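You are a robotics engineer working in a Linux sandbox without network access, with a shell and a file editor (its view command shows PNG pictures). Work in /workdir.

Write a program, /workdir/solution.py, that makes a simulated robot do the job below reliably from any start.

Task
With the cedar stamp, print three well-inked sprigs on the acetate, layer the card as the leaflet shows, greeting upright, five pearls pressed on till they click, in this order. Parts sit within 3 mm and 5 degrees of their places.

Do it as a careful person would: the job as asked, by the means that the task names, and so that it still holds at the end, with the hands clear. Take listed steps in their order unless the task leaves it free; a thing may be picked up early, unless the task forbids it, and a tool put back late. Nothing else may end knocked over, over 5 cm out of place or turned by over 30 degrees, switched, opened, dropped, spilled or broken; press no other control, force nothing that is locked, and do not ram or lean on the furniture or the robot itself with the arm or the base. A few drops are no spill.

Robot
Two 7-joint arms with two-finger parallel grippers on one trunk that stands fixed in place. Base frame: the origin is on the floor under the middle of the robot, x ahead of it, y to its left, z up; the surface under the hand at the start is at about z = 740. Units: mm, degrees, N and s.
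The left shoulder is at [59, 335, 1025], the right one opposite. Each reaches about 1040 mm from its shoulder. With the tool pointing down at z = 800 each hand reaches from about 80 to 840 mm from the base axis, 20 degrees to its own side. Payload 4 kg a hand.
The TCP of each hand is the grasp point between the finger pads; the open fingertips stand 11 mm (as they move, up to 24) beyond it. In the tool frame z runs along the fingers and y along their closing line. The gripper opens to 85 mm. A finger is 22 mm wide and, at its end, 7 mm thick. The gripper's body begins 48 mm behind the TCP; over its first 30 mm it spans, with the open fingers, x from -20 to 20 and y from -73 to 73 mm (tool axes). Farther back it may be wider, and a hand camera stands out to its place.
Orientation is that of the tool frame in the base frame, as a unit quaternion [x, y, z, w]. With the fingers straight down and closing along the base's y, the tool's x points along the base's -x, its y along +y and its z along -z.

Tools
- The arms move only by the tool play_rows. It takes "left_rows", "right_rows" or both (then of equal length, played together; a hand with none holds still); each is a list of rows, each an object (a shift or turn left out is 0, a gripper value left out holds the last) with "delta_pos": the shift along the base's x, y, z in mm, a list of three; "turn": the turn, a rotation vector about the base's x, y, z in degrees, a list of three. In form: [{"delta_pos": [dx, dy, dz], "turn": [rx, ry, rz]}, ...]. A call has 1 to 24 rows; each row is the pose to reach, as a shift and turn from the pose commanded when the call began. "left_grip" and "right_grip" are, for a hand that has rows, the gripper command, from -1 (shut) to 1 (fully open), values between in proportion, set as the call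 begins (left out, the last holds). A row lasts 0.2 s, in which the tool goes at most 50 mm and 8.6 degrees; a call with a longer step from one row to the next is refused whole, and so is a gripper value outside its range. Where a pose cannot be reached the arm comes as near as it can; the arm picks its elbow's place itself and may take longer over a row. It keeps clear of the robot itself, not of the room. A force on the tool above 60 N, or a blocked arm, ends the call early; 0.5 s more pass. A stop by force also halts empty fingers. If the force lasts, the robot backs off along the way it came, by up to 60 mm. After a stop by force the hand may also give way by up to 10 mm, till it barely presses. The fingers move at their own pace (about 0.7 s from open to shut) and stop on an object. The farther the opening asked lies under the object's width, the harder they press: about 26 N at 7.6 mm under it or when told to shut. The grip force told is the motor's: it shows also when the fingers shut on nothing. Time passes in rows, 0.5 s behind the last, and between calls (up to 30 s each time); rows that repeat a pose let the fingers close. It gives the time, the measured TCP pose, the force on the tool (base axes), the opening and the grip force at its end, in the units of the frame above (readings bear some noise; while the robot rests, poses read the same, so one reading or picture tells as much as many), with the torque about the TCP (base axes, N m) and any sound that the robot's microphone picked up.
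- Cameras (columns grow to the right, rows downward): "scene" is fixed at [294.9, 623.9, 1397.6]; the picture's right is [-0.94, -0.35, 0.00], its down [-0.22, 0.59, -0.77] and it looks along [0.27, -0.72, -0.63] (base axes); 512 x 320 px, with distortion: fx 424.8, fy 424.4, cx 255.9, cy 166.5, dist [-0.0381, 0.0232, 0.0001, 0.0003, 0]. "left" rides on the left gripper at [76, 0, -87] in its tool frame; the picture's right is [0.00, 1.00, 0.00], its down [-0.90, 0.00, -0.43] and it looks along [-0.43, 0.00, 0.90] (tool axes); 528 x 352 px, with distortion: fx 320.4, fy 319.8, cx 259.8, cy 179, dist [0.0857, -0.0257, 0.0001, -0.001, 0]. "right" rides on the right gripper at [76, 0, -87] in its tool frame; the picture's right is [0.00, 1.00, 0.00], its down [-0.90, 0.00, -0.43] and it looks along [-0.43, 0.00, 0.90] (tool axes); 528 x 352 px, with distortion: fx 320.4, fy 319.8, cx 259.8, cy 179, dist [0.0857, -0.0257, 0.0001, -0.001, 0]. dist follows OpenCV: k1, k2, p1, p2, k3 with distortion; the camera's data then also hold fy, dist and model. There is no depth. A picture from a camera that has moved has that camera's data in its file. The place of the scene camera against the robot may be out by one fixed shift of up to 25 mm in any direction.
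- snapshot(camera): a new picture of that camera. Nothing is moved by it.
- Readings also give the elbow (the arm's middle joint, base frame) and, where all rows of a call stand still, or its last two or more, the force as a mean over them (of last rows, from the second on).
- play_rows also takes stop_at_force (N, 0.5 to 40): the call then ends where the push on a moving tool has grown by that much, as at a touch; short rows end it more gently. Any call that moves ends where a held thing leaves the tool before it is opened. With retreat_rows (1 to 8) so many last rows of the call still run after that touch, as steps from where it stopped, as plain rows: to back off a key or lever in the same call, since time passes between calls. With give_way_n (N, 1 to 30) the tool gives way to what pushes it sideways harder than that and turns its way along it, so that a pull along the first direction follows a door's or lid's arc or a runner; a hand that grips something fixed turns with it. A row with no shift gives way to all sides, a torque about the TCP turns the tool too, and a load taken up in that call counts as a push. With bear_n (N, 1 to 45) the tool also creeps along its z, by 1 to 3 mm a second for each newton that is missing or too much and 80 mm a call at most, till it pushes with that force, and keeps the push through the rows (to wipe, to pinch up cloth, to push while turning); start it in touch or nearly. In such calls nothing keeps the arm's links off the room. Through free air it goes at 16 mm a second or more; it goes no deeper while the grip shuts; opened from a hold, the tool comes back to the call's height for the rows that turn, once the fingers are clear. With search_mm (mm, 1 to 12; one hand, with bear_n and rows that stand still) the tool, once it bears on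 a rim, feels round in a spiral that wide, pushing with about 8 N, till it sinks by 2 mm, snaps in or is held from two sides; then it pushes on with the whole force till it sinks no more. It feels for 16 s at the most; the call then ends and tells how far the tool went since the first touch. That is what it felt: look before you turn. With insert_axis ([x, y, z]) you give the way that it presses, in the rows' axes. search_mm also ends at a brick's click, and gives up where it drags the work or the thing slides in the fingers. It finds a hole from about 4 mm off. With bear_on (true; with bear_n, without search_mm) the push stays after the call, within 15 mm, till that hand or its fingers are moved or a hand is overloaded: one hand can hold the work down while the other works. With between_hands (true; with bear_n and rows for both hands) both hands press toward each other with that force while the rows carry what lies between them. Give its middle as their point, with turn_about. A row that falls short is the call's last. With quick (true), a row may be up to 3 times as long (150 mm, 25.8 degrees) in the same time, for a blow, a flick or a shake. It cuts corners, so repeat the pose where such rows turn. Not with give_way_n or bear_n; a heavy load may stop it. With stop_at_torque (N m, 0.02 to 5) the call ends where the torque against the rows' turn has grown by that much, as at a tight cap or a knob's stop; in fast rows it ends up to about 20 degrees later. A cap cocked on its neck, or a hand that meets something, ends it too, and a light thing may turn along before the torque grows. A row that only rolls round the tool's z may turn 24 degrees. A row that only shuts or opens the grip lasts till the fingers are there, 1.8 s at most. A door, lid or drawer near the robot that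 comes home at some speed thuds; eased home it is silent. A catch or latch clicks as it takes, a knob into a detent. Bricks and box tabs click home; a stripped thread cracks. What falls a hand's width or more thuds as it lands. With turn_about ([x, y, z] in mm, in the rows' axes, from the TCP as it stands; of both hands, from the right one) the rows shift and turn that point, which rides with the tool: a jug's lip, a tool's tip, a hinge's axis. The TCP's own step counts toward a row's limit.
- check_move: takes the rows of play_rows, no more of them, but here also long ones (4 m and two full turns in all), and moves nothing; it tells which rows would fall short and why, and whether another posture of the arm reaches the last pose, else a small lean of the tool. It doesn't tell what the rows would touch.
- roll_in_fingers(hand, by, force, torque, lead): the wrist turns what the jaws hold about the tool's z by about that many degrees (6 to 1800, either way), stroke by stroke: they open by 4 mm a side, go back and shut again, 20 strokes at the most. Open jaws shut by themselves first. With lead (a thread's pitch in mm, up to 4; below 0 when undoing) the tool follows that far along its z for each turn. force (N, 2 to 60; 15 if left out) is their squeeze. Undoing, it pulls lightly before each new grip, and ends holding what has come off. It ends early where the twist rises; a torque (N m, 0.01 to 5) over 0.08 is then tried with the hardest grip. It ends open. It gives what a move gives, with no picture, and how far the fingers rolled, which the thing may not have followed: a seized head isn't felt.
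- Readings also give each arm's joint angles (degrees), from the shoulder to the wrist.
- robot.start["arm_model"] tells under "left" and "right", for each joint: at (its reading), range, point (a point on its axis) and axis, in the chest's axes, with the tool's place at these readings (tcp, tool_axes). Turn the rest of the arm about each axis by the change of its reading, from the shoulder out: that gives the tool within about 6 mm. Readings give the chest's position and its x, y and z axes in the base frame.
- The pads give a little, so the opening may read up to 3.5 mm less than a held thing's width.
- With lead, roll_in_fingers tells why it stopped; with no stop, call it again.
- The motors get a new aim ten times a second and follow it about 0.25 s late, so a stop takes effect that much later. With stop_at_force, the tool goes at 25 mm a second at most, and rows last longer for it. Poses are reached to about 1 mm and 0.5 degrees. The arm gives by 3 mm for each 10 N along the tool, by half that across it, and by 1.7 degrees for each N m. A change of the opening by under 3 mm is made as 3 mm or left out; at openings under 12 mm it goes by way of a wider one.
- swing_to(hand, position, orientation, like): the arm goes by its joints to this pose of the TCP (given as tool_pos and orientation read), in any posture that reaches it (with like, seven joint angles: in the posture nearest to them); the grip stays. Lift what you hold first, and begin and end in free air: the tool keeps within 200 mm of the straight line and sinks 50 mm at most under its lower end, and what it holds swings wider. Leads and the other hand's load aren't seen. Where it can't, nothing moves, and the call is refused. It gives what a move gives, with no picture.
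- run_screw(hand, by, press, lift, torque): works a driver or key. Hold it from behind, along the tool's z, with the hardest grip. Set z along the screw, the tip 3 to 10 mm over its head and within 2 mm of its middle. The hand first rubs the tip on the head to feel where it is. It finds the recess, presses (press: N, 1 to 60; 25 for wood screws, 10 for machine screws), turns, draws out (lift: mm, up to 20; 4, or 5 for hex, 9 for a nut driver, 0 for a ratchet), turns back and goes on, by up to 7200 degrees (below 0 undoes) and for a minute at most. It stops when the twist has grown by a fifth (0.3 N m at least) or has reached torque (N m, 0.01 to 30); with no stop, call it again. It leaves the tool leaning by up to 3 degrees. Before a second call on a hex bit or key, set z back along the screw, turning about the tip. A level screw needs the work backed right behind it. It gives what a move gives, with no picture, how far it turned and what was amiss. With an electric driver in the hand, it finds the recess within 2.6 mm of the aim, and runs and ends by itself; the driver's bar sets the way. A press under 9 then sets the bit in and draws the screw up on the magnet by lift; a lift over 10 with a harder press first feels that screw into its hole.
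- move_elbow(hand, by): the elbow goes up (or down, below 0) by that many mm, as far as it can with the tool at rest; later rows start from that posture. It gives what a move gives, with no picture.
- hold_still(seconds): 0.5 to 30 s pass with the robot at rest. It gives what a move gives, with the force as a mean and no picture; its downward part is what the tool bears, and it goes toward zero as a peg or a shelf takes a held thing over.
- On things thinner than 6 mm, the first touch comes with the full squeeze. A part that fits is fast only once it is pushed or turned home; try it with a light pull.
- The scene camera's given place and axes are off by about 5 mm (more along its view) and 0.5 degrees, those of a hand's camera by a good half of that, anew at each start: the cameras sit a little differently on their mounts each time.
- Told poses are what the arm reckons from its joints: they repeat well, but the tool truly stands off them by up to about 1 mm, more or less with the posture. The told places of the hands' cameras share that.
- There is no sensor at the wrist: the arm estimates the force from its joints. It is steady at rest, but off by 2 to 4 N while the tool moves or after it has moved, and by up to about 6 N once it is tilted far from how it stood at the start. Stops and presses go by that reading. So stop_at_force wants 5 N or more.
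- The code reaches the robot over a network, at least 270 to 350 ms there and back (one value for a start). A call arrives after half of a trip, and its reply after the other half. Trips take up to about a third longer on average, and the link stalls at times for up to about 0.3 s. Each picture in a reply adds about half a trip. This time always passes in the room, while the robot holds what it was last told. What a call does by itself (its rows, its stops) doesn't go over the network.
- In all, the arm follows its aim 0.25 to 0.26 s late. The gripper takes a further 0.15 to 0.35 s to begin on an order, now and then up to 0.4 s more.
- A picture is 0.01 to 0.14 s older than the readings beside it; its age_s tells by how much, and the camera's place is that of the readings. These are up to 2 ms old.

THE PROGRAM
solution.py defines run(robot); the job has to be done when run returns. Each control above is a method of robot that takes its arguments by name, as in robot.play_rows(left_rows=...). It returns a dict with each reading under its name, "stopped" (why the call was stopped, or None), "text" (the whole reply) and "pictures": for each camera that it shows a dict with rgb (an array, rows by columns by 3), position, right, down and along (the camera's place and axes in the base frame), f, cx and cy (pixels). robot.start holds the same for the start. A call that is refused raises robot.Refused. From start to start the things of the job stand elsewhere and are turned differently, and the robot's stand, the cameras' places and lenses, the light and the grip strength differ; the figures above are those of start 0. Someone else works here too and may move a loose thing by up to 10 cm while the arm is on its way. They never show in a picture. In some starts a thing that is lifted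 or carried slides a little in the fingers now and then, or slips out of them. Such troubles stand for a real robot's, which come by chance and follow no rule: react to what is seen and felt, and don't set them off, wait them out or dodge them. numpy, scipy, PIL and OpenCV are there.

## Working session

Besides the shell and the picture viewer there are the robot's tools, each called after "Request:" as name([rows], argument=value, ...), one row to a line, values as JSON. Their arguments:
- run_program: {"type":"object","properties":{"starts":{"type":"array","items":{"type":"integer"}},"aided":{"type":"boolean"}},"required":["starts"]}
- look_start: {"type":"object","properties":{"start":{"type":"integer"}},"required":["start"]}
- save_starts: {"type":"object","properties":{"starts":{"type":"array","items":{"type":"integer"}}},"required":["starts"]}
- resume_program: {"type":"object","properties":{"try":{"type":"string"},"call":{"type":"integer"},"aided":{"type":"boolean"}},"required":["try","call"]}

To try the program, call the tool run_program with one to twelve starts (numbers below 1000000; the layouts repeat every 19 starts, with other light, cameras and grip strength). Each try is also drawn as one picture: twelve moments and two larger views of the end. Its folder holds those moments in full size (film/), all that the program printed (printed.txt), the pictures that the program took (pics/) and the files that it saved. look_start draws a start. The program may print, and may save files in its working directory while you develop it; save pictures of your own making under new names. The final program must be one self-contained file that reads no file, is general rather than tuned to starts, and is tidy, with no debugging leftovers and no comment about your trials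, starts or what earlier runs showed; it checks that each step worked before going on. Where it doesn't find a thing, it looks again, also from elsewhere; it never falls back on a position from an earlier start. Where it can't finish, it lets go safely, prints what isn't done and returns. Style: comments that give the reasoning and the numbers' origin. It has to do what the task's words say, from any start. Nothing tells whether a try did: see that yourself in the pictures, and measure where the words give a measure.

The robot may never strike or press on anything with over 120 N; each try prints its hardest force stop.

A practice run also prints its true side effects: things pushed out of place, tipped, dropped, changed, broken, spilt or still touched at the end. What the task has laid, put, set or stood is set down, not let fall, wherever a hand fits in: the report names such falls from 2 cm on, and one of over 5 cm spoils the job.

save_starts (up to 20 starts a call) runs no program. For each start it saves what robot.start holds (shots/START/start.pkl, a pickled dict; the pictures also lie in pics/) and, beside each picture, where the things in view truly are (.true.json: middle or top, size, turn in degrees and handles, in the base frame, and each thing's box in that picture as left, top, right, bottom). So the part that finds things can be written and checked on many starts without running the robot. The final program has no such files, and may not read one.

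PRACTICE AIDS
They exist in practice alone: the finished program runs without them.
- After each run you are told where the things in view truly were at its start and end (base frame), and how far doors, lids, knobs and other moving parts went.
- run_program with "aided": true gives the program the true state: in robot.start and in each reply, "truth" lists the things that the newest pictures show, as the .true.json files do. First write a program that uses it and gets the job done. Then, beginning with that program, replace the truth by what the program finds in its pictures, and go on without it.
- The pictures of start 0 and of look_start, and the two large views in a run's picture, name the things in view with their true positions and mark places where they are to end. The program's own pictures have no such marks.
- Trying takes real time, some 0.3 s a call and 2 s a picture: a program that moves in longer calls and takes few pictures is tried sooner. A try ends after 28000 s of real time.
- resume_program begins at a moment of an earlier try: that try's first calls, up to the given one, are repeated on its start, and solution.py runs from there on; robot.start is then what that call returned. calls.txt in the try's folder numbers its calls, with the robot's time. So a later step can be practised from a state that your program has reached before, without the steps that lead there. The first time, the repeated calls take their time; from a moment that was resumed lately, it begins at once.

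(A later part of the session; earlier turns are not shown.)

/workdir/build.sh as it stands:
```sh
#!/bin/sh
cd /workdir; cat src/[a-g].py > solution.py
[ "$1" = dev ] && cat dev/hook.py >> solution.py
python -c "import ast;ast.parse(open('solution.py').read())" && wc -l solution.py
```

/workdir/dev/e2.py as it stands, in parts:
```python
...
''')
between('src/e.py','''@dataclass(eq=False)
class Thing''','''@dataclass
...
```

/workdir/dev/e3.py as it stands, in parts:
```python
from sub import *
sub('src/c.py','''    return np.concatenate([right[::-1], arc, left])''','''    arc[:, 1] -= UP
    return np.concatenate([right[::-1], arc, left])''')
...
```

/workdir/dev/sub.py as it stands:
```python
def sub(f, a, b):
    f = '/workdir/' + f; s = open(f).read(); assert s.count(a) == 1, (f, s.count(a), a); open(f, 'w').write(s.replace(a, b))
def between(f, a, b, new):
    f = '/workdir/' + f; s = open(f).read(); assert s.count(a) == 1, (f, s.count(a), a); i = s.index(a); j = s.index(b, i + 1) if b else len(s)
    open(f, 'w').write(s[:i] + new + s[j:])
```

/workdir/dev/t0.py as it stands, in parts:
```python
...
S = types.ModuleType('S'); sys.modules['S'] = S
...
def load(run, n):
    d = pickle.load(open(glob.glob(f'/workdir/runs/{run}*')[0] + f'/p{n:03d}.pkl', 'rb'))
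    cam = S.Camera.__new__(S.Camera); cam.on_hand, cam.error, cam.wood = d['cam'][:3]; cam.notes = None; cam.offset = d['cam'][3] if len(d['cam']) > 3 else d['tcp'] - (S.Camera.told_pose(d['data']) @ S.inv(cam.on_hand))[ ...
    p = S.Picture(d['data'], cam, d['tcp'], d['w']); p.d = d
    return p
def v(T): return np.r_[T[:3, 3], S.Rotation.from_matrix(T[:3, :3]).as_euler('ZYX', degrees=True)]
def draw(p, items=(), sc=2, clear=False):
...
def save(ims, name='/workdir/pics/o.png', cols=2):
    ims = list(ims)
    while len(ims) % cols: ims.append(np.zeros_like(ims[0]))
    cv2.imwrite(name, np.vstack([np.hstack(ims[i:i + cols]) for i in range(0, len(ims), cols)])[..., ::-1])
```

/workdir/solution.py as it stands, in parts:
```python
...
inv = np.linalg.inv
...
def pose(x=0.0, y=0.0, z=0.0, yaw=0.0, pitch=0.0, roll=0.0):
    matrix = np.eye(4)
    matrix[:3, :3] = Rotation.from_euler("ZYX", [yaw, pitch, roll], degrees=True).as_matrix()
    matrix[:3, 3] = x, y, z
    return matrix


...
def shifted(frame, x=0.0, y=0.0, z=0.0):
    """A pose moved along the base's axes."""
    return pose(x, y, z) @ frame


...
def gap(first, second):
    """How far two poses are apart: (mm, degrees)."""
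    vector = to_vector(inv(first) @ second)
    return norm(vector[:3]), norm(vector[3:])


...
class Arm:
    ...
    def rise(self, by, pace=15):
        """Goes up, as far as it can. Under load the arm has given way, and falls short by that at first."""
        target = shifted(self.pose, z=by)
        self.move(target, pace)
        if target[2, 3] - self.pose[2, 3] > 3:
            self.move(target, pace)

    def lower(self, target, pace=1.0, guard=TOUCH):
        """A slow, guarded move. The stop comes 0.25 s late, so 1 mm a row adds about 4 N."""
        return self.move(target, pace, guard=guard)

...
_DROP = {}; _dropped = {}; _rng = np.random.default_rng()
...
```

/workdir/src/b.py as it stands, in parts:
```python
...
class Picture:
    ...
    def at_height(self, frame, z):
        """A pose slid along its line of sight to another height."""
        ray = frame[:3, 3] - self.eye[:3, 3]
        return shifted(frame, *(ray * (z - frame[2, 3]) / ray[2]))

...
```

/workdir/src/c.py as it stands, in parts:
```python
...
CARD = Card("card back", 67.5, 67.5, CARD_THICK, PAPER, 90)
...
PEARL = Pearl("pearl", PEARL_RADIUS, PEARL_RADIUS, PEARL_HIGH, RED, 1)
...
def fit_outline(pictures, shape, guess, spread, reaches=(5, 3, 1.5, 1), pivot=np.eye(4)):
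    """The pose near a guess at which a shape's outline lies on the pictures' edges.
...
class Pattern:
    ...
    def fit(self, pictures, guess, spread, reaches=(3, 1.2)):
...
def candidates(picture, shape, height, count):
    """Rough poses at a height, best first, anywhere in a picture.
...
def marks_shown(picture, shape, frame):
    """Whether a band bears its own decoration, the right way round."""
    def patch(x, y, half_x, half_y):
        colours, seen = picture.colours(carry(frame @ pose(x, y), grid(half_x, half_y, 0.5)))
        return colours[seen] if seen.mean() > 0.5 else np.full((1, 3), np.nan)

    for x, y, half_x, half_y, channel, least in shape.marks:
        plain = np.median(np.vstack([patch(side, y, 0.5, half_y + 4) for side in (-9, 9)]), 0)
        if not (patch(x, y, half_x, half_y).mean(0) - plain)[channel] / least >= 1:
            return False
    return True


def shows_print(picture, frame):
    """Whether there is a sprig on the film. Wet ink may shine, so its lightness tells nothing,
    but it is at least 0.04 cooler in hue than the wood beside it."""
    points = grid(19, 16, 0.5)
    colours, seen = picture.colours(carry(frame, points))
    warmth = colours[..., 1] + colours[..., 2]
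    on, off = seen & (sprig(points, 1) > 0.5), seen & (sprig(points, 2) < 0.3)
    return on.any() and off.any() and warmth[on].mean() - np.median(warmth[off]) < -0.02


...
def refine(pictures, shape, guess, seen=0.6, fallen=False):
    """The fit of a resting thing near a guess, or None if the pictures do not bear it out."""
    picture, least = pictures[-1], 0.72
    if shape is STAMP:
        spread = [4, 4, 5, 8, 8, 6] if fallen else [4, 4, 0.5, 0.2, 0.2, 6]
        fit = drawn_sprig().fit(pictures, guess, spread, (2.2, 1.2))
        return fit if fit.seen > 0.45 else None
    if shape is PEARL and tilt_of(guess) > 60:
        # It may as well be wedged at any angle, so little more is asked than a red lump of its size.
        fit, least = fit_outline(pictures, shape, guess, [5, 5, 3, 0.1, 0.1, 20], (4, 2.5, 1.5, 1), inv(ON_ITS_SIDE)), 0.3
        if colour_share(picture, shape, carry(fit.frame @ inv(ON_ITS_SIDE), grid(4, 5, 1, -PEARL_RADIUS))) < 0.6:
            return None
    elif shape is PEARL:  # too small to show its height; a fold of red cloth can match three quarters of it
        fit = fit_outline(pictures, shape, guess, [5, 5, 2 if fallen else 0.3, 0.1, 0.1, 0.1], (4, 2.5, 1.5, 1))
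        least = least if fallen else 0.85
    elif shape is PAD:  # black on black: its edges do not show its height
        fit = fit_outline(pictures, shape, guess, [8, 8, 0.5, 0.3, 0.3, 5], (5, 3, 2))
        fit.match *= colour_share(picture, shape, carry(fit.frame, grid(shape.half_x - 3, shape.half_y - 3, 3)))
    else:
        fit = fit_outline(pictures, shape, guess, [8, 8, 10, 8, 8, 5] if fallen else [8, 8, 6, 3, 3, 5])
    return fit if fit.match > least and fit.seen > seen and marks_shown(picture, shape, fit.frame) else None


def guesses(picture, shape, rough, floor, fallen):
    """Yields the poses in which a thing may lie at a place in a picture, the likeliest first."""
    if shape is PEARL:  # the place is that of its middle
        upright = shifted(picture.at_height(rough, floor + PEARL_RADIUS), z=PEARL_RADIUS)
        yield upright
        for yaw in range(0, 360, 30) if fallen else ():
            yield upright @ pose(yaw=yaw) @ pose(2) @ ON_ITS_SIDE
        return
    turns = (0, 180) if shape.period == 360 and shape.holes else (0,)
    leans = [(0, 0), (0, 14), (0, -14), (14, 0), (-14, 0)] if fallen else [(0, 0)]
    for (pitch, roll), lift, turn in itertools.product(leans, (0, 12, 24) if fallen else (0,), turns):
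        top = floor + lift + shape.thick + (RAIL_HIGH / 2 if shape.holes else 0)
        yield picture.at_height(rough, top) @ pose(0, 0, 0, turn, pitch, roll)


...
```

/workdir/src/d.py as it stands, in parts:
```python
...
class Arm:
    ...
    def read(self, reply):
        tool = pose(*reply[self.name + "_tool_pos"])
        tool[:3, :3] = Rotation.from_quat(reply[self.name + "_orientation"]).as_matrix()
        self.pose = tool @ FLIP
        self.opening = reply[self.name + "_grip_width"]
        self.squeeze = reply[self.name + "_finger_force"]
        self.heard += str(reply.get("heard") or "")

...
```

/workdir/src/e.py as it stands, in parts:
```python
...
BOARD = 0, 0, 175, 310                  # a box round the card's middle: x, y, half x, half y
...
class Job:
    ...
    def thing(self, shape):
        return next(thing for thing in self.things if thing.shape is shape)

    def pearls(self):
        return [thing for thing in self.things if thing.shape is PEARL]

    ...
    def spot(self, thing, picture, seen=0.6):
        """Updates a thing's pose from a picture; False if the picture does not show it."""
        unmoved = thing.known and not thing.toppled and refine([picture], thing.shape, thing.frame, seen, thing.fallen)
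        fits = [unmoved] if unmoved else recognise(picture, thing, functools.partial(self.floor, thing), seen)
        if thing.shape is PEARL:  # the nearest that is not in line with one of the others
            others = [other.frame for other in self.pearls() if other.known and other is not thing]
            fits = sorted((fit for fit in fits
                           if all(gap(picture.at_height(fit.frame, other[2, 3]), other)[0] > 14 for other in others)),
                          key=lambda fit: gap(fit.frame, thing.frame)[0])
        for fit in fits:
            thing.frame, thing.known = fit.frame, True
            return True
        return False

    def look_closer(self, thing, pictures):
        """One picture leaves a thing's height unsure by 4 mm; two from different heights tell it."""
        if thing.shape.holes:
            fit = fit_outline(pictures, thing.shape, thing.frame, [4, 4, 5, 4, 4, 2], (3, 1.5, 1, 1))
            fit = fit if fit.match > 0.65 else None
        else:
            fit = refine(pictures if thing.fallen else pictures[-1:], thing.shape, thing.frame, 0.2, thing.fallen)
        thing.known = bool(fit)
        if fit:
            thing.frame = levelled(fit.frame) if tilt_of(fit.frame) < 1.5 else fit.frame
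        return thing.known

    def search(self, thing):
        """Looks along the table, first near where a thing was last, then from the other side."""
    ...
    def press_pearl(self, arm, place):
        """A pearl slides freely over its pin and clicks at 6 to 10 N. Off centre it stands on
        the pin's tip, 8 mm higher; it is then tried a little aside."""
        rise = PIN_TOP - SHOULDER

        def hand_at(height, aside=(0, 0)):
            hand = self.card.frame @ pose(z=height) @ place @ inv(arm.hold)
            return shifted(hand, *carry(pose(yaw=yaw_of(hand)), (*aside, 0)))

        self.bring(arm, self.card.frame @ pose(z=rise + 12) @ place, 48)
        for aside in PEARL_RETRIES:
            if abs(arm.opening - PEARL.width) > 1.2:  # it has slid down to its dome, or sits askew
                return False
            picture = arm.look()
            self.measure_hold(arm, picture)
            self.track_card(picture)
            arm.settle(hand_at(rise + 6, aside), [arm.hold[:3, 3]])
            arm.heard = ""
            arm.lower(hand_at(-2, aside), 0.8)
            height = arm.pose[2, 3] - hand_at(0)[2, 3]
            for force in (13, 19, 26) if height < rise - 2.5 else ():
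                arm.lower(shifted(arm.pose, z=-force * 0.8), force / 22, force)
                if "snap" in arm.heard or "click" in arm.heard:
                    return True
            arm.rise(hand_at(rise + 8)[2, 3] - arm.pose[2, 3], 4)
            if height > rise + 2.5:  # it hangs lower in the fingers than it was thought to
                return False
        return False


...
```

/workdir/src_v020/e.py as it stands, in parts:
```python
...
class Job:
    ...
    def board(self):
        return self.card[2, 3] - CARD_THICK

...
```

```bash
cd /workdir && awk -F'[][ ]' '($2>=486 && $2<=545)' runs/027_start10/dev.log | cut -c1-175 | grep -v "\] look " | head -60; echo ...; awk -F'[][ ]' '($2>=738)' runs/027_start10/dev.log | cut -c1-175| grep -v "\] look "
```

```text
[486 t838] spot pearl True [ 668.2    79.92  761.26 -146.     -0.     -0.  ] m0.32 s0.77 TRUE [668.0, 80.0, 754.0] y229.0 t0 z[746.0, 762.0]
[486 t838] search SEARCHED pearl
[487 t841]   . l 4 {'left_grip': -0.3411764705882353} [666.9, 76.2, 827.1] F [-2.2, -1.0, 0.6] w 28.3 0.0 J7 85.9 
[488 t841] spot pearl True [ 668.88   80.71  760.6  -146.     -0.01    0.  ] m1.00 s1.00 TRUE [668.0, 80.0, 754.0] y229.0 t0 z[746.0, 762.0]
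[489 t843]   . l 3  [667.0, 78.3, 791.8] F [-1.8, -0.5, 1.8] w 28.3 0.1 J7 85.5 
[490 t843] look_closer pearl True [ 669.01   81.54  759.22 -146.      0.      0.  ] m0.97 s1.00 TRUE [668.0, 80.0, 754.0] y229.0 t0 z[746.0, 762.0]
[491 t844]   . l 1  [667.8, 78.2, 788.7] F [-1.7, -0.3, 1.6] w 28.3 0.0 J7 85.2 
[492 t848]   . l 12 {'stop_at_force': 6} [667.4, 78.7, 770.9] F [-0.7, -0.5, 1.0] w 28.3 0.0 J7 85.2 
[493 t849]   . l 1 {'left_grip': -1.0} [667.6, 78.7, 771.4] F [-0.2, -0.7, 1.5] w 15.1 24.5 J7 85.2 
[494 t851]   . l 3  [667.0, 78.9, 783.7] F [-0.7, -0.6, -0.1] w 15.1 24.2 J7 85.3 
[494 t851] pick pearl left hold [  1.41  -0.08 -12.51 149.8   -6.92   4.37] sq 24.2
[495 t852]   . l 2  [667.3, 78.4, 821.6] F [-0.9, -0.6, -0.2] w 15.1 24.6 J7 85.9 
[496 t854]   . l 9  [672.5, -41.4, 820.9] F [-0.3, -0.2, -0.4] w 15.1 24.8 J7 139.2 
[497 t854] measure_hold pearl True [  2.49   0.24 -12.12 149.8   -6.93   4.36] m1.00 s0.42 n346 at [677.22 -41.43 809.87 149.68] TRUE [675.0, -42.0, 805.0] y164.0 t1 z[797.0, 
[497 t854] track_card True [620.61 -40.46 750.19   0.02   0.01  -0.  ] m0.50 s0.31 TRUE [620.0, -40.0, 764.0] y0.0 t0 z[746.0, 782.0]
[498 t856]   . l 1  [671.9, -41.3, 816.2] F [-0.9, -1.4, 0.8] w 15.1 25.3 J7 139.2 
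[499 t857]   . l 1  [672.5, -41.4, 815.7] F [-1.3, -1.8, 0.5] w 15.1 25.1 J7 138.7 
[500 t862]   . l 22 {'stop_at_force': 6} [672.2, -41.9, 805.7] F [-1.3, -2.1, 1.9] w 15.1 25.1 J7 138.2 ["stopped in row 19 (left hand): the force on the tool changed by as mu
[501 t866]   . l 18 {'stop_at_force': 13} [673.1, -42.3, 805.4] F [-3.3, -0.5, 12.9] w 15.1 24.7 J7 137.8 
[502 t870]   . l 18 {'stop_at_force': 19} [673.8, -42.7, 798.0] F [-7.4, 2.4, 23.2] w 15.6 25.0 J7 137.6 
[503 t875]   . l 18 {'stop_at_force': 26} [674.8, -43.4, 798.3] F [-3.0, 0.2, 5.4] w 15.6 24.3 J7 137.6 ["stopped in row 18 (left hand): the force on the tool changed by as mu
[504 t877]   . l 5  [675.2, -43.4, 815.1] F [-1.1, -0.6, -1.1] w 15.6 25.2 J7 137.9 
[505 t877] measure_hold pearl True [  6.29   0.21 -11.77 149.8   -6.92   4.35] m0.90 s0.42 n367 at [683.43 -43.15 803.85 150.26] TRUE [675.0, -44.0, 804.0] y161.0 t27 z[792.0,
[505 t877] track_card True [621.66 -41.12 750.09  -0.07   0.01   0.01] m0.49 s0.28 TRUE [622.0, -41.0, 764.0] y0.0 t0 z[746.0, 782.0]
[506 t879]   . l 1  [670.7, -42.2, 813.9] F [-0.6, -0.5, 0.1] w 15.6 24.8 J7 138.7 
[507 t884]   . l 21 {'stop_at_force': 6} [670.7, -42.1, 797.7] F [-1.0, -0.2, 1.5] w 15.6 24.9 J7 138.3 
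[508 t888]   . l 18 {'stop_at_force': 13} [670.5, -42.0, 797.6] F [-1.7, 0.4, 1.9] w 15.6 24.6 J7 138.3 ["stopped in row 18 (left hand): the force on the tool changed by as mu
[509 t893]   . l 18 {'stop_at_force': 19} [670.5, -42.1, 797.6] F [-1.7, 0.4, 2.0] w 15.6 25.1 J7 138.3 ["stopped in row 18 (left hand): the force on the tool changed by as mu
[510 t897]   . l 18 {'stop_at_force': 26} [670.4, -42.0, 797.5] F [-1.9, 0.2, 3.4] w 15.6 24.8 J7 138.2 ["stopped in row 18 (left hand): the force on the tool changed by as mu
[511 t899]   . l 5  [670.7, -42.3, 815.0] F [-0.3, -0.2, -0.1] w 15.6 24.7 J7 138.5 
[512 t899] measure_hold pearl True [  6.43   0.25 -11.8  149.8   -6.92   4.34] m0.90 s0.42 n368 at [678.45 -41.94 803.7  149.79] TRUE [669.0, -42.0, 804.0] y161.0 t26 z[792.0,
[512 t899] track_card True [621.76 -41.36 750.3   -0.04   0.01   0.  ] m0.55 s0.39 TRUE [622.0, -42.0, 764.0] y0.0 t0 z[746.0, 782.0]
[513 t901]   . l 1  [668.2, -42.1, 814.2] F [-0.2, 0.0, 0.4] w 15.6 24.4 J7 137.8 
[514 t906]   . l 21 {'stop_at_force': 6} [668.5, -42.1, 797.5] F [0.0, -0.7, 1.1] w 15.6 24.7 J7 137.9 
[515 t910]   . l 18 {'stop_at_force': 13} [668.7, -42.2, 797.4] F [-0.7, -0.1, 1.5] w 15.6 25.4 J7 137.9 ["stopped in row 18 (left hand): the force on the tool changed by as m
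[516 t915]   . l 18 {'stop_at_force': 19} [668.6, -42.2, 797.4] F [-0.9, 0.0, 1.8] w 15.6 24.8 J7 137.9 ["stopped in row 18 (left hand): the force on the tool changed by as mu
[517 t919]   . l 18 {'stop_at_force': 26} [668.6, -42.2, 797.3] F [-1.4, 0.1, 3.3] w 15.6 25.5 J7 137.8 ["stopped in row 18 (left hand): the force on the tool changed by as mu
[518 t921]   . l 5  [667.4, -42.6, 815.2] F [-1.5, 0.8, -0.9] w 15.6 24.5 J7 138.1 
[519 t921] measure_hold pearl True [  6.4    0.24 -11.78 149.8   -6.91   4.32] m1.00 s0.42 n369 at [676.09 -41.92 804.2  149.78] TRUE [667.0, -42.0, 805.0] y161.0 t26 z[793.0,
[519 t921] track_card True [622.   -41.53 750.23  -0.06   0.01   0.  ] m0.54 s0.41 TRUE [622.0, -42.0, 764.0] y0.0 t0 z[746.0, 782.0]
[520 t923]   . l 1  [673.4, -41.8, 813.7] F [-1.8, 0.4, -0.2] w 15.6 25.0 J7 138.8 
[521 t924]   . l 1  [672.1, -42.0, 814.3] F [-1.1, 0.4, -0.4] w 15.6 24.5 J7 139.1 
[522 t925]   . l 1  [672.3, -42.5, 813.4] F [-1.5, 0.6, 0.0] w 15.6 25.0 J7 138.5 
[523 t930]   . l 20 {'stop_at_force': 6} [672.3, -42.4, 798.1] F [-1.0, 0.2, 0.7] w 15.6 24.7 J7 138.0 
[524 t934]   . l 18 {'stop_at_force': 13} [672.3, -42.5, 797.9] F [-1.7, 0.7, 1.5] w 15.6 24.7 J7 138.0 ["stopped in row 18 (left hand): the force on the tool changed by as mu
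[525 t939]   . l 18 {'stop_at_force': 19} [672.3, -42.5, 797.9] F [-1.7, 0.8, 1.4] w 15.6 24.8 J7 138.0 ["stopped in row 18 (left hand): the force on the tool changed by as mu
[526 t944]   . l 18 {'stop_at_force': 26} [672.2, -42.5, 797.8] F [-2.3, 1.4, 3.6] w 15.6 25.0 J7 137.9 ["stopped in row 18 (left hand): the force on the tool changed by as mu
[527 t946]   . l 5  [671.7, -42.7, 814.7] F [-0.8, -0.3, -0.3] w 15.6 24.6 J7 138.2 
[528 t946] measure_hold pearl True [  6.43   0.24 -11.82 149.8   -6.9    4.3 ] m0.90 s0.42 n370 at [679.91 -42.16 803.63 150.18] TRUE [671.0, -43.0, 804.0] y161.0 t26 z[792.0,
[528 t946] track_card True [622.01 -41.47 750.11  -0.05   0.     0.  ] m0.52 s0.35 TRUE [622.0, -42.0, 764.0] y0.0 t0 z[746.0, 782.0]
[529 t947]   . l 1  [667.5, -42.6, 813.5] F [-0.6, 0.0, -0.3] w 15.6 24.7 J7 137.9 
[530 t952]   . l 20 {'stop_at_force': 6} [667.7, -42.1, 798.2] F [-1.0, 0.7, 1.9] w 15.6 24.7 J7 137.2 
[531 t957]   . l 18 {'stop_at_force': 13} [667.8, -42.4, 797.4] F [-1.5, 0.8, 2.9] w 15.6 24.9 J7 137.2 ["stopped in row 18 (left hand): the force on the tool changed by as mu
[532 t961]   . l 18 {'stop_at_force': 19} [667.7, -42.2, 797.3] F [-2.5, 1.4, 3.7] w 15.6 24.6 J7 137.2 ["stopped in row 18 (left hand): the force on the tool changed by as mu
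[533 t966]   . l 18 {'stop_at_force': 26} [667.5, -42.2, 797.2] F [-2.3, 1.1, 4.7] w 15.6 25.2 J7 137.0 ["stopped in row 18 (left hand): the force on the tool changed by as mu
[534 t968]   . l 5  [667.3, -42.1, 813.6] F [-1.8, 0.4, 0.6] w 15.6 24.8 J7 137.3 
[535 t968] measure_hold pearl True [  6.44   0.23 -11.83 149.8   -6.89   4.28] m0.85 s0.42 n371 at [675.12 -41.82 802.57 150.15] TRUE [666.0, -42.0, 803.0] y161.0 t26 z[791.0,
[535 t968] track_card True [622.11 -41.63 750.37  -0.08   0.     0.  ] m0.56 s0.42 TRUE [622.0, -42.0, 764.0] y0.0 t0 z[746.0, 782.0]
[536 t970]   . l 1  [671.1, -41.4, 814.7] F [-1.5, 0.1, 0.2] w 15.6 25.1 J7 138.4 
[537 t971]   . l 1  [670.6, -41.6, 814.3] F [-1.7, 0.0, 0.3] w 15.6 24.5 J7 138.3 
...
[738 t1416]   . l 2  [739.9, 89.0, 821.4] F [-0.5, -1.2, 0.8] w 15.6 24.9 J7 -3.2 
[739 t1418]   . l 3  [653.7, 51.9, 821.3] F [0.0, -1.2, 0.6] w 15.6 24.6 J7 5.9 
[740 t1419]   . l 3 {'left_grip': -0.5152941176470588} [566.5, 15.5, 821.5] F [0.2, 0.0, -0.4] w 20.4 0.0 J7 12.3 
[742 t1422]   . l 1 {'left_grip': -0.30823529411764705} [566.1, 15.6, 820.9] F [-0.1, 0.2, -0.9] w 29.5 0.1 J7 12.4 
[742 t1422] FORCED DROP pearl [568.32  13.47 809.2  -30.18  -0.16   0.36]
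[743 t1423]   . l 1  [565.5, 15.9, 844.9] F [0.7, 0.1, 0.3] w 29.5 0.2 J7 12.4 
[744 t1426]   . l 10  [450.2, 410.9, 1001.3] F [0.3, -1.3, -1.2] w 29.5 0.0 J7 97.1 
[745 t1430]   . r 12 {'right_grip': 1.0} [620.6, -40.4, 925.1] F [-1.4, 0.0, -0.6] w 85.2 0.1 J7 53.3 
[746 t1430] spot pearl True [ 908.9  -247.3   746.27   38.3   -90.    179.52] m0.61 s0.69 TRUE [680.0, -99.0, 782.0] y96.0 t0 z[774.0, 790.0]
[746 t1430] search SEARCHED pearl
[747 t1435]   . r 10  [449.3, -409.1, 1001.1] F [0.0, -0.2, 0.4] w 85.2 0.1 J7 93.4 
[748 t1439]   . r 12 {'right_grip': 1.0} [620.9, -41.4, 915.7] F [-0.3, -0.7, -1.1] w 85.2 0.0 J7 52.9 
[750 t1442]   . r 10  [449.8, -410.1, 999.5] F [-0.1, -0.1, -0.1] w 85.2 0.0 J7 93.0 
[750 t1442] END cpu 43.189383516
```

```bash
cd /workdir && awk -F'[][ ]' '($2>=131 && $2<=140)' runs/027_start12/dev.log | cut -c1-185; awk -F'[][ ]' '($2<=36)' runs/027_start10/dev.log | grep -v "  \. " | cut -c1-175
```

```text
[131 t274]   . l 1  [564.1, 398.1, 792.8] F [1.5, 0.0, -1.3] w 36.0 23.5 J7 17.1 
[132 t277]   . l 14 {'stop_at_force': 6} [563.7, 398.4, 787.2] F [2.0, -0.4, 0.2] w 36.0 23.5 J7 17.2 ["stopped in row 11 (left hand): the force on the tool changed by as much as was as
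[133 t280]   . l 8 {'bear_n': 14} [565.2, 398.6, 786.9] F [-1.0, 1.3, 13.5] w 36.0 23.7 J7 17.4 
[134 t281]   . l 2  [564.0, 398.5, 789.1] F [0.8, 1.1, -2.5] w 36.0 23.2 J7 17.1 
[135 t282]   . l 2  [564.9, 398.7, 797.0] F [0.9, 0.8, -2.5] w 36.0 23.6 J7 17.0 
[135 t282] ink => True
[136 t283]   . l 1  [565.4, 398.8, 805.7] F [0.1, 1.3, -1.6] w 36.0 24.2 J7 16.8 
[137 t287]   . l 15  [562.5, 188.4, 805.2] F [1.6, 2.1, -1.6] w 36.0 23.4 J7 -94.0 
[138 t288]   . l 1  [563.0, 189.7, 795.9] F [1.1, -0.4, -1.4] w 36.0 23.6 J7 -94.2 
[139 t288] look 21 left
[139 t288] measure_hold stamp True [   0.28    0.31   -9.3  -178.98    3.1    -1.24] m1.00 s1.00 n155 at [563.22 189.73 787.1  106.24] TRUE [563.0, 191.0, 777.0] y195.0 t0 z[765.0, 789.
[139 t288] press_sprig => False
[140 t290]   . l 1  [563.0, 189.6, 805.7] F [1.0, 0.6, -2.7] w 36.0 23.6 J7 -94.6 
[4 t10] look 1 left
[6 t14] look 2 left
[9 t21] look 3 right
[11 t24] look 4 right
[11 t24] spot card back True [622.39 -36.8  753.08  -0.42  -0.03  -0.26] m1.00 s1.00 TRUE [620.0, -40.0, 764.0] y0.0 t0 z[746.0, 782.0]
[13 t29] look 5 right
[15 t34] look 6 right
[17 t38] look 7 right
[19 t41] look 8 right
[23 t51] calibrate_on_card right err [ 3.38 -0.69  2.78  0.01  0.15 -0.12] card [620.   -40.62 750.7   -0.24   0.     0.  ] wood [180.57 159.28 133.39] spots 116
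[27 t62] look 9 left
[29 t66] look 10 left
[31 t70] look 11 left
[33 t73] look 12 left
[36 t81] look 13 right
[36 t81] spot card back True [619.93 -40.48 751.12  -0.23  -0.01   0.05] m1.00 s1.00 TRUE [620.0, -40.0, 764.0] y0.0 t0 z[746.0, 782.0]
[36 t81] search SEARCHED card back
```

```bash
cd /workdir/dev && cat > t1.py <<'E'
from t0 import *
ims=[]
for n in (9,10,11,12):
    p=load('027_start10',n)
    print(n,p.camera.error)
    for r in S.candidates(p,S.CARD,754,6):
        g=p.at_height(r,751+0) 
        f=S.fit_outline([p],S.CARD,g,[8,8,6,3,3,5]); print('  ',v(r)[:4],v(f.frame),round(f.match,2),round(f.seen,2))
    ims.append(draw(p,[(S.CARD,p.d['card'],(0,255,0))],1.3))
save(ims)
E
python t1.py; cd ..; grep -h -A3 "track_card" runs/026*/dev.log >/dev/null; python - <<'E'
import re,glob
hs=[]
for f in glob.glob('/workdir/runs/02[067]*/dev.log'):
    L=open(f).read().split('\n')
    for i,l in enumerate(L):
        if "'stop_at_force': 13" in l and 'measure_hold pearl' in ''.join(L[i-7:i]):
            m=[x for x in L[i-7:i] if 'measure_hold pearl' in x][-1]
            hz=float(re.search(r'at \[ *\S+ +\S+ +(\S+)',m)[1])
            k=L.index(m); z0=float(re.search(r'\[[\d.]+, -?[\d.]+, ([\d.]+)\]',[x for x in L[:k] if '  . ' in x][-1])[1])
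            z1=float(re.search(r'\[[\d.]+, -?[\d.]+, ([\d.]+)\]',L[i-1])[1])
            ok=[j for j in range(3) if 'snap' in L[i+j] or 'click' in L[i+j]]
            hs.append((round(hz-z0+z1-789.7,1),ok[0] if ok else None, 'snap' in L[i-1]))
print(sorted(hs,key=lambda h:h[0]))
E
```

```text
9 [0. 0. 0. 0. 0. 0.]
   [619.25 -39.47 754.     0.  ] [619.45 -38.11 750.06  -1.59   0.7    1.23] 0.43 1.0
   [621.25  -7.47 754.     0.  ] [623.39  -6.41 749.91   1.48   1.43  -0.37] 0.07 0.5
   [587.25 -37.47 754.     3.  ] [585.2  -38.06 749.42   3.1    5.02   3.32] 0.29 0.82
   [617.25 -71.47 754.     0.  ] [616.42 -72.01 751.    -0.13  -0.04  -0.06] 0.01 1.0
   [651.25 -37.47 754.    87.  ] [651.15 -36.59 754.19  86.56  -0.12   0.56] 0.32 0.82
10 [0. 0. 0. 0. 0. 0.]
   [619.62 -37.74 754.     0.  ] [620.73 -38.22 747.61  -0.85  -0.23   0.14] 0.5 1.0
   [651.62 -39.74 754.     0.  ] [650.3  -35.76 752.13   2.88   2.07  -0.01] 0.42 0.5
   [621.62 -69.74 754.    87.  ] [624.97 -74.75 754.05  83.73   1.3   -0.77] 0.14 0.82
   [587.62 -39.74 754.     0.  ] [583.12 -38.61 751.8   -0.4   -2.55   0.8 ] 0.44 1.0
   [621.62  -5.74 754.     3.  ] [618.97  -5.33 750.23   2.86  -0.73  -1.52] 0.12 0.82
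11 [0. 0. 0. 0. 0. 0.]
   [622.15 -41.81 754.     0.  ] [620.2  -44.13 751.94  -0.08  -0.05  -0.34] 0.99 1.0
   [620.15 -73.81 754.     0.  ] [620.09 -83.67 750.96  -0.02  -0.01   0.52] 0.03 0.5
   [590.15 -39.81 754.    87.  ] [590.17 -35.32 754.1   84.2    0.47  -3.43] 0.36 0.77
   [620.15  -9.81 754.     0.  ] [621.35  -9.96 751.03  -0.21  -0.71  -1.03] 0.02 1.0
   [654.15 -39.81 754.     0.  ] [654.04 -37.38 746.39  -0.09  -3.32  -0.91] 0.24 0.8
12 [0. 0. 0. 0. 0. 0.]
   [617.11 -43.03 754.     0.  ] [616.39 -42.77 752.42   0.08   0.51  -0.08] 1.0 0.75
   [615.11 -11.03 754.     0.  ] [614.38 -11.92 749.8   -0.13   0.28  -0.29] 0.02 1.0
   [585.11 -45.03 754.     0.  ] [585.44 -43.11 740.01  -0.84   2.26  -2.37] 0.21 0.75
   [649.11 -45.03 754.     0.  ] [649.59 -43.22 751.47  -1.64  -0.12  -0.23] 0.27 0.98
   [615.11 -75.03 754.     0.  ] [617.41 -73.92 751.01  -0.11   0.07  -0.05] 0.02 0.75
[(-3.5, None, False), (-3.5, None, False), (-3.2, None, False), (-3.0, None, False), (-2.9, None, False), (-2.8, None, False), (-2.7, None, False), (-2.6, None, False), (-2.6, None, False), (-2.4, None, False), (-1.1, 0, False), (-0.7, 0, False), (-0.7, 0, False), (-0.5, 0, False), (-0.5, 0, False), (-0.3, 0, False), (-0.3, 0, False), (-0.2, 0, False), (-0.2, 0, False), (-0.1, 0, False), (0.0, 0, False), (0.0, 0, False), (0.1, 0, False), (0.1, 0, False), (0.1, 0, False), (0.1, 0, False), (0.2, 0, False), (0.2, 0, False), (0.2, 0, False), (0.3, 0, False), (0.4, 0, False), (0.4, 0, False), (0.4, 0, False), (0.4, 0, False), (0.4, 0, False), (0.4, 0, False), (0.4, 0, False), (0.4, 0, False), (0.5, 0, False), (0.5, 0, False), (0.6, 0, False), (0.6, 0, False), (0.6, 0, False), (0.7, 0, False), (0.7, 0, False), (0.7, 0, False), (0.8, 0, False), (0.8, 0, False), (0.9, 0, False), (0.9, 0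, False), (0.9, 0, False), (1.0, 0, False), (1.1, 0, False), (1.1, 0, False), (1.1, 0, False), (1.1, 0, False), (1.3, 0, False), (1.3, 0, False), (1.5, 0, False), (1.5, 0, False), (1.6, 0, False), (1.8, 0, False), (2.4, 0, False), (4.7, 1, False), (5.0, None, False)]
```

View /workdir/pics/o.png

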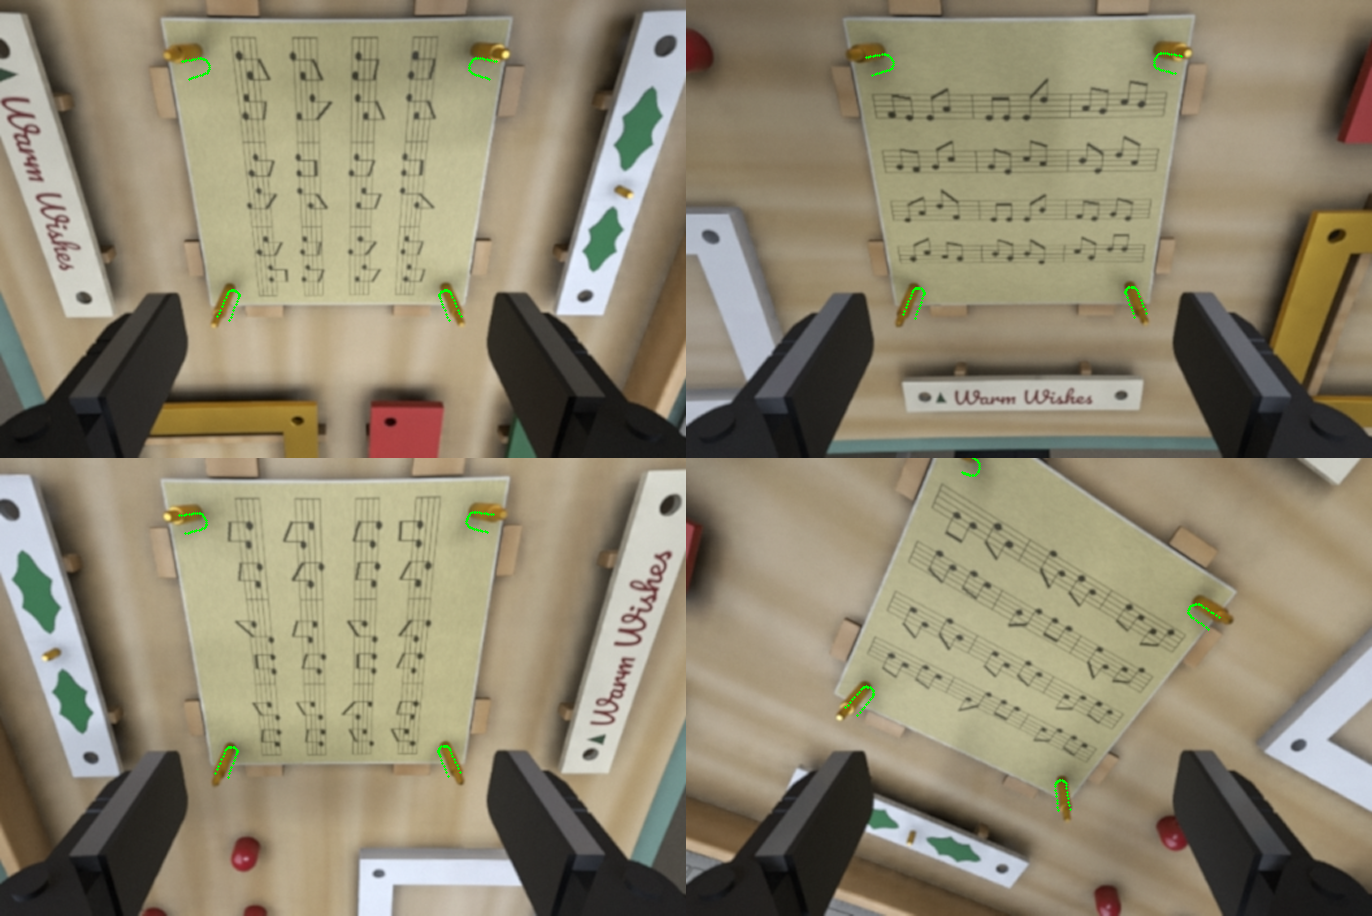

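```bash
cd /workdir && grep -h "FORCED DROP pearl\|spot pearl\|look_closer pearl\|plan pearl\|press_pearl" runs/027_start12/dev.log | awk -F'[][ ]' '($2>=450)' | cut -c1-170;  grep -h "FORCED DROP pearl\|look_closer pearl\|plan pearl" runs/027_start10/dev.log | cut -c1-170
```

```text
[454 t821] spot pearl True [675.18 140.18 762.17   0.    -0.     0.  ] m1.00 s1.00 TRUE [675.0, 140.0, 754.0] y0.0 t0 z[746.0, 762.0]
[456 t823] look_closer pearl True [675.47 139.93 762.15   0.     0.     0.  ] m1.00 s1.00 TRUE [675.0, 140.0, 754.0] y0.0 t0 z[746.0, 762.0]
[464 t837] FORCED DROP pearl [674.56 125.1  809.99 -21.61  -3.48   1.27]
[467 t844] spot pearl True [675.51 134.59 761.89 -22.    -0.    -0.  ] m0.45 s0.69 TRUE [675.0, 134.0, 754.0] y-7.0 t0 z[746.0, 762.0]
[470 t852] spot pearl True [675.47 134.26 761.45 -22.     0.    -0.  ] m1.00 s1.00 TRUE [675.0, 134.0, 754.0] y-7.0 t0 z[746.0, 762.0]
[472 t854] look_closer pearl True [675.2  135.12 763.13 -22.     0.     0.  ] m1.00 s1.00 TRUE [675.0, 134.0, 754.0] y-7.0 t0 z[746.0, 762.0]
[484 t885] press_pearl => True
[489 t892] spot pearl True [740.69 197.97 762.19   0.     0.    -0.  ] m1.00 s1.00 TRUE [740.0, 198.0, 754.0] y0.0 t0 z[746.0, 762.0]
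[491 t894] look_closer pearl True [740.77 198.29 762.17   0.     0.     0.  ] m1.00 s1.00 TRUE [740.0, 198.0, 754.0] y0.0 t0 z[746.0, 762.0]
[498 t908] FORCED DROP pearl [740.37 197.89 809.97   0.     0.     0.  ]
[501 t912] spot pearl True [742.04 197.26 762.    -0.     0.     0.  ] m0.80 s0.52 TRUE [742.0, 196.0, 754.0] y0.0 t0 z[746.0, 762.0]
[503 t917] spot pearl True [742.34 197.01 761.62  -0.     0.    -0.  ] m0.98 s1.00 TRUE [742.0, 196.0, 754.0] y0.0 t0 z[746.0, 762.0]
[505 t919] look_closer pearl True [742.16 196.77 762.32  -0.     0.     0.  ] m1.00 s1.00 TRUE [742.0, 196.0, 754.0] y0.0 t0 z[746.0, 762.0]
[545 t991] press_pearl => True
[551 t1005] spot pearl True [740.58 256.15 762.18  -0.     0.     0.  ] m1.00 s1.00 TRUE [741.0, 256.0, 754.0] y0.0 t0 z[746.0, 762.0]
[553 t1007] look_closer pearl True [740.63 255.9  762.16  -0.     0.     0.  ] m0.90 s1.00 TRUE [741.0, 256.0, 754.0] y0.0 t0 z[746.0, 762.0]
[560 t1020] FORCED DROP pearl [740.63 255.6  809.46  -0.     0.     0.  ]
[564 t1028] spot pearl True [741.54 255.62 762.02  -0.     0.     0.  ] m0.83 s0.48 TRUE [741.0, 255.0, 754.0] y-7.0 t0 z[746.0, 762.0]
[567 t1037] spot pearl True [741.64 255.14 761.66  -0.     0.     0.  ] m1.00 s1.00 TRUE [741.0, 255.0, 754.0] y-7.0 t0 z[746.0, 762.0]
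[569 t1039] look_closer pearl True [741.74 254.92 761.2   -0.     0.     0.  ] m0.99 s1.00 TRUE [741.0, 255.0, 754.0] y-7.0 t0 z[746.0, 762.0]
[581 t1069] press_pearl => True
[585 t1077] spot pearl True [740.48 139.83 762.18   0.    -0.    -0.  ] m0.98 s1.00 TRUE [741.0, 139.0, 754.0] y0.0 t0 z[746.0, 762.0]
[587 t1079] look_closer pearl True [739.97 139.96 762.15   0.     0.     0.  ] m0.96 s1.00 TRUE [741.0, 139.0, 754.0] y0.0 t0 z[746.0, 762.0]
[594 t1092] FORCED DROP pearl [740.17 139.56 809.35   0.     0.     0.  ]
[597 t1096] spot pearl True [732.56 108.52 753.04  78.55 -90.   177.93] m0.44 s1.00 TRUE [730.0, 100.0, 754.0] y76.0 t90 z[744.0, 764.0]
[597 t1096] plan pearl left [18.11  0.   -2.8   0.   70.    0.  ]
[600 t1105] spot pearl True [ 731.29  105.8   751.04   66.63  -90.   -169.79] m0.79 s0.29 TRUE [730.0, 100.0, 754.0] y76.0 t90 z[744.0, 764.0]
[602 t1110] look_closer pearl True [731.74 107.93 753.81 -60.53 -90.   -42.99] m0.99 s1.00 TRUE [730.0, 100.0, 754.0] y76.0 t90 z[744.0, 764.0]
[616 t1138] spot pearl True [543.07 215.07 761.87  60.     0.    -0.  ] m0.58 s1.00 TRUE [543.0, 215.0, 754.0] y165.0 t0 z[746.0, 762.0]
[619 t1147] spot pearl True [542.95 214.87 761.52  60.    -0.    -0.  ] m1.00 s1.00 TRUE [543.0, 215.0, 754.0] y165.0 t0 z[746.0, 762.0]
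[621 t1150] look_closer pearl True [543.   214.97 761.8   60.     0.     0.  ] m1.00 s1.00 TRUE [543.0, 215.0, 754.0] y165.0 t0 z[746.0, 762.0]
[631 t1174] press_pearl => True
[647 t1210] spot pearl True [806.17 351.27 756.2    0.     0.     0.  ] m1.00 s1.00 TRUE [806.0, 350.0, 748.0] y252.0 t0 z[740.0, 756.0]
[650 t1216] spot pearl True [805.93 350.86 756.18   0.     0.     0.  ] m0.96 s1.00 TRUE [806.0, 350.0, 748.0] y252.0 t0 z[740.0, 756.0]
[652 t1218] look_closer pearl True [806.08 350.66 756.14   0.     0.     0.  ] m0.98 s1.00 TRUE [806.0, 350.0, 748.0] y252.0 t0 z[740.0, 756.0]
[659 t1231] FORCED DROP pearl [805.98 350.06 809.94   0.     0.    -0.  ]
[662 t1236] spot pearl True [805.93 351.45 755.99  -0.     0.     0.  ] m0.67 s1.00 TRUE [806.0, 350.0, 748.0] y262.0 t0 z[740.0, 756.0]
[665 t1242] spot pearl True [805.32 350.95 755.33   0.    -0.    -0.  ] m0.96 s1.00 TRUE [806.0, 350.0, 748.0] y262.0 t0 z[740.0, 756.0]
[667 t1244] look_closer pearl True [805.15 350.88 754.99   0.     0.     0.  ] m0.96 s1.00 TRUE [806.0, 350.0, 748.0] y262.0 t0 z[740.0, 756.0]
[679 t1270] press_pearl => True
[439 t743] look_closer pearl True [675.36  89.5  761.64  -0.     0.     0.  ] m0.96 s1.00 TRUE [675.0, 90.0, 754.0] y0.0 t0 z[746.0, 762.0]
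[447 t757] FORCED DROP pearl [675.06  89.6  809.84  -0.     0.    -0.  ]
[456 t777] look_closer pearl True [676.64  89.34 761.18  -0.     0.     0.  ] m0.98 s1.00 TRUE [677.0, 89.0, 754.0] y-1.0 t0 z[746.0, 762.0]
[475 t817] look_closer pearl True [675.41 148.04 761.61   0.     0.     0.  ] m1.00 s1.00 TRUE [675.0, 148.0, 754.0] y0.0 t0 z[746.0, 762.0]
[483 t834] FORCED DROP pearl [ 675.29   18.93  809.06 -145.78   -4.69    7.07]
[490 t843] look_closer pearl True [ 669.01   81.54  759.22 -146.      0.      0.  ] m0.97 s1.00 TRUE [668.0, 80.0, 754.0] y229.0 t0 z[746.0, 762.0]
[643 t1237] look_closer pearl True [ 667.41   77.64  760.29 -146.      0.      0.  ] m0.98 s1.00 TRUE [667.0, 77.0, 754.0] y222.0 t0 z[746.0, 762.0]
[666 t1282] look_closer pearl True [742.76 204.09 761.61  -0.     0.     0.  ] m0.98 s1.00 TRUE [743.0, 204.0, 754.0] y0.0 t0 z[746.0, 762.0]
[687 t1321] look_closer pearl True [742.83 145.97 761.61   0.     0.     0.  ] m0.98 s1.00 TRUE [743.0, 146.0, 754.0] y0.0 t0 z[746.0, 762.0]
[697 t1338] FORCED DROP pearl [607.02 -45.12 809.9   46.63   0.4   -0.05]
[709 t1367] look_closer pearl True [642.52   8.05 783.31  47.     0.     0.  ] m0.97 s1.00 TRUE [643.0, 8.0, 777.0] y38.0 t0 z[769.0, 785.0]
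[733 t1407] look_closer pearl True [743.16  88.   761.6    0.     0.     0.  ] m0.94 s1.00 TRUE [743.0, 88.0, 754.0] y0.0 t0 z[746.0, 762.0]
[742 t1422] FORCED DROP pearl [568.32  13.47 809.2  -30.18  -0.16   0.36]
```

```bash
cd /workdir/dev && grep "\] look " ../runs/027_start10/dev.log | tail -2; cat > t1.py <<'E'
from t0 import *
import glob
n=len(glob.glob('/workdir/runs/027_start10/p*.pkl'))
save([draw(load('027_start10',k),sc=1.3) for k in (n-1,n)])
E
python t1.py
```

```text
[746 t1430] look 127 right
[749 t1439] look 128 right
```

View /workdir/pics/o.png

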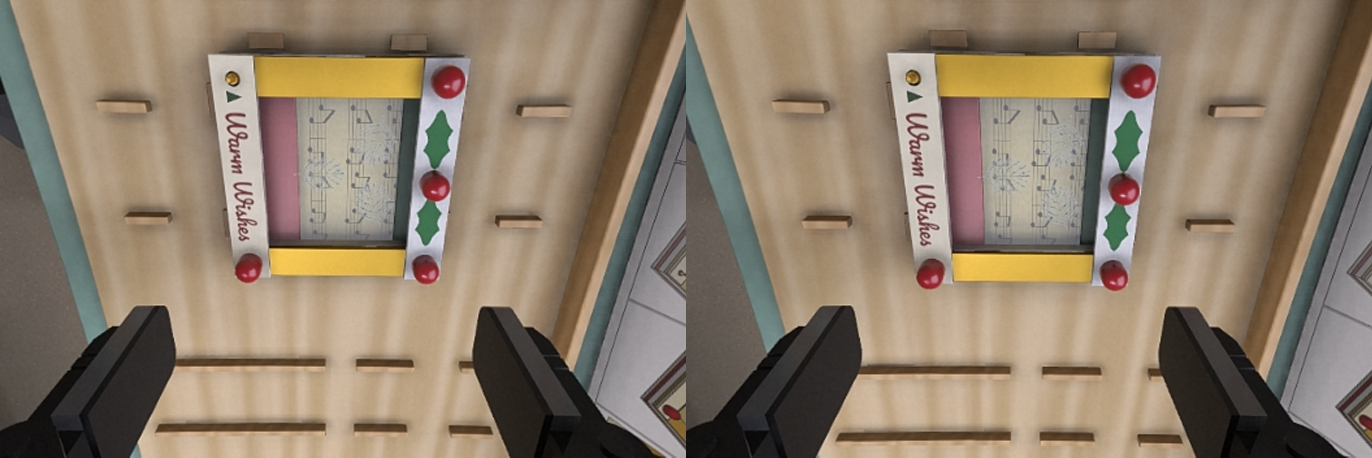

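```bash
cd /workdir/dev && cat > e1.py <<'E'
from sub import *
sub('src/c.py', '''        fit = fit_outline(pictures, shape, guess, [5, 5, 2 if fallen else 0.3, 0.1, 0.1, 0.1], (4, 2.5, 1.5, 1))
''', '''        fit = fit_outline(pictures, shape, guess, [5, 5, 0.3, 0.1, 0.1, 0.1], (4, 2.5, 1.5, 1))
''')
sub('src/c.py', '''    turns = (0, 180) if shape.period''', '''    if shape is CARD:  # its pegs are so thin that a guess must be good to 3 mm
        for x, y in itertools.product((0, -4, 4), repeat=2):
            yield shifted(picture.at_height(rough, floor + shape.thick), x, y)
        return
    turns = (0, 180) if shape.period''')
between('src/e.py', '''        if thing.shape is PEARL:  # the nearest that''', '''        for fit in fits:
            thing.frame, thing.known''', '''        if thing.shape is PEARL:
            fits = sorted((fit for fit in fits if self.may_be_pearl(thing, picture, fit)),
                          key=lambda fit: gap(fit.frame, thing.frame)[0])
''')
sub('src/e.py', '''    def look_closer(self''', '''    def may_be_pearl(self, pearl, picture, fit):
        """It must not be one of the others, nor drawn on the leaflet, which stands from 40 mm
        behind the board. A poor likeness counts only near where the pearl fell."""
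        others = [other.frame for other in self.pearls() if other.known and other is not pearl]
        return (all(gap(picture.at_height(fit.frame, other[2, 3]), other)[0] > 14 for other in others)
                and (inv(self.board) @ fit.frame)[0, 3] < BOARD[2] + 40
                and (fit.match > 0.72 or gap(fit.frame, pearl.frame)[0] < 150))

    def look_closer(self''')
between('src/e.py', '''            for force in (13, 19, 26) if height''', '''        return False


def run''', '''            if height < rise / 2 and self.clicks(arm):
                return True
            arm.rise(hand_at(rise + 8)[2, 3] - arm.pose[2, 3], 4)
            if not rise / 2 <= height <= rise + 2.5:  # it is not held as it was thought to be
                return False
''')
sub('src/e.py', '''        return False


def run''', '''        return False

    @staticmethod
    def clicks(arm):
        """Presses ever harder until the pearl is heard to snap on; the arm gives 0.5 mm for each N."""
        for force in (13, 19, 26):
            arm.lower(shifted(arm.pose, z=-force * 0.8), force / 22, force)
            if "snap" in arm.heard or "click" in arm.heard:
                return True
        return False


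def run''')
E
python e1.py && cd .. && ./build.sh dev && cat > dev/x_drop.py <<'E'
_DROP.update({'green band': (0.06, 1), 'red band': (0.06, 1), 'acetate window': (0.06, 1), 'gold frame': (0.06, 1), 'holly band': (0.12, 1), 'greeting band': (0.12, 1), 'pearl': (0.08, 1)})
E
cat dev/x_drop.py >> solution.py
```

```text
1600 solution.py
```

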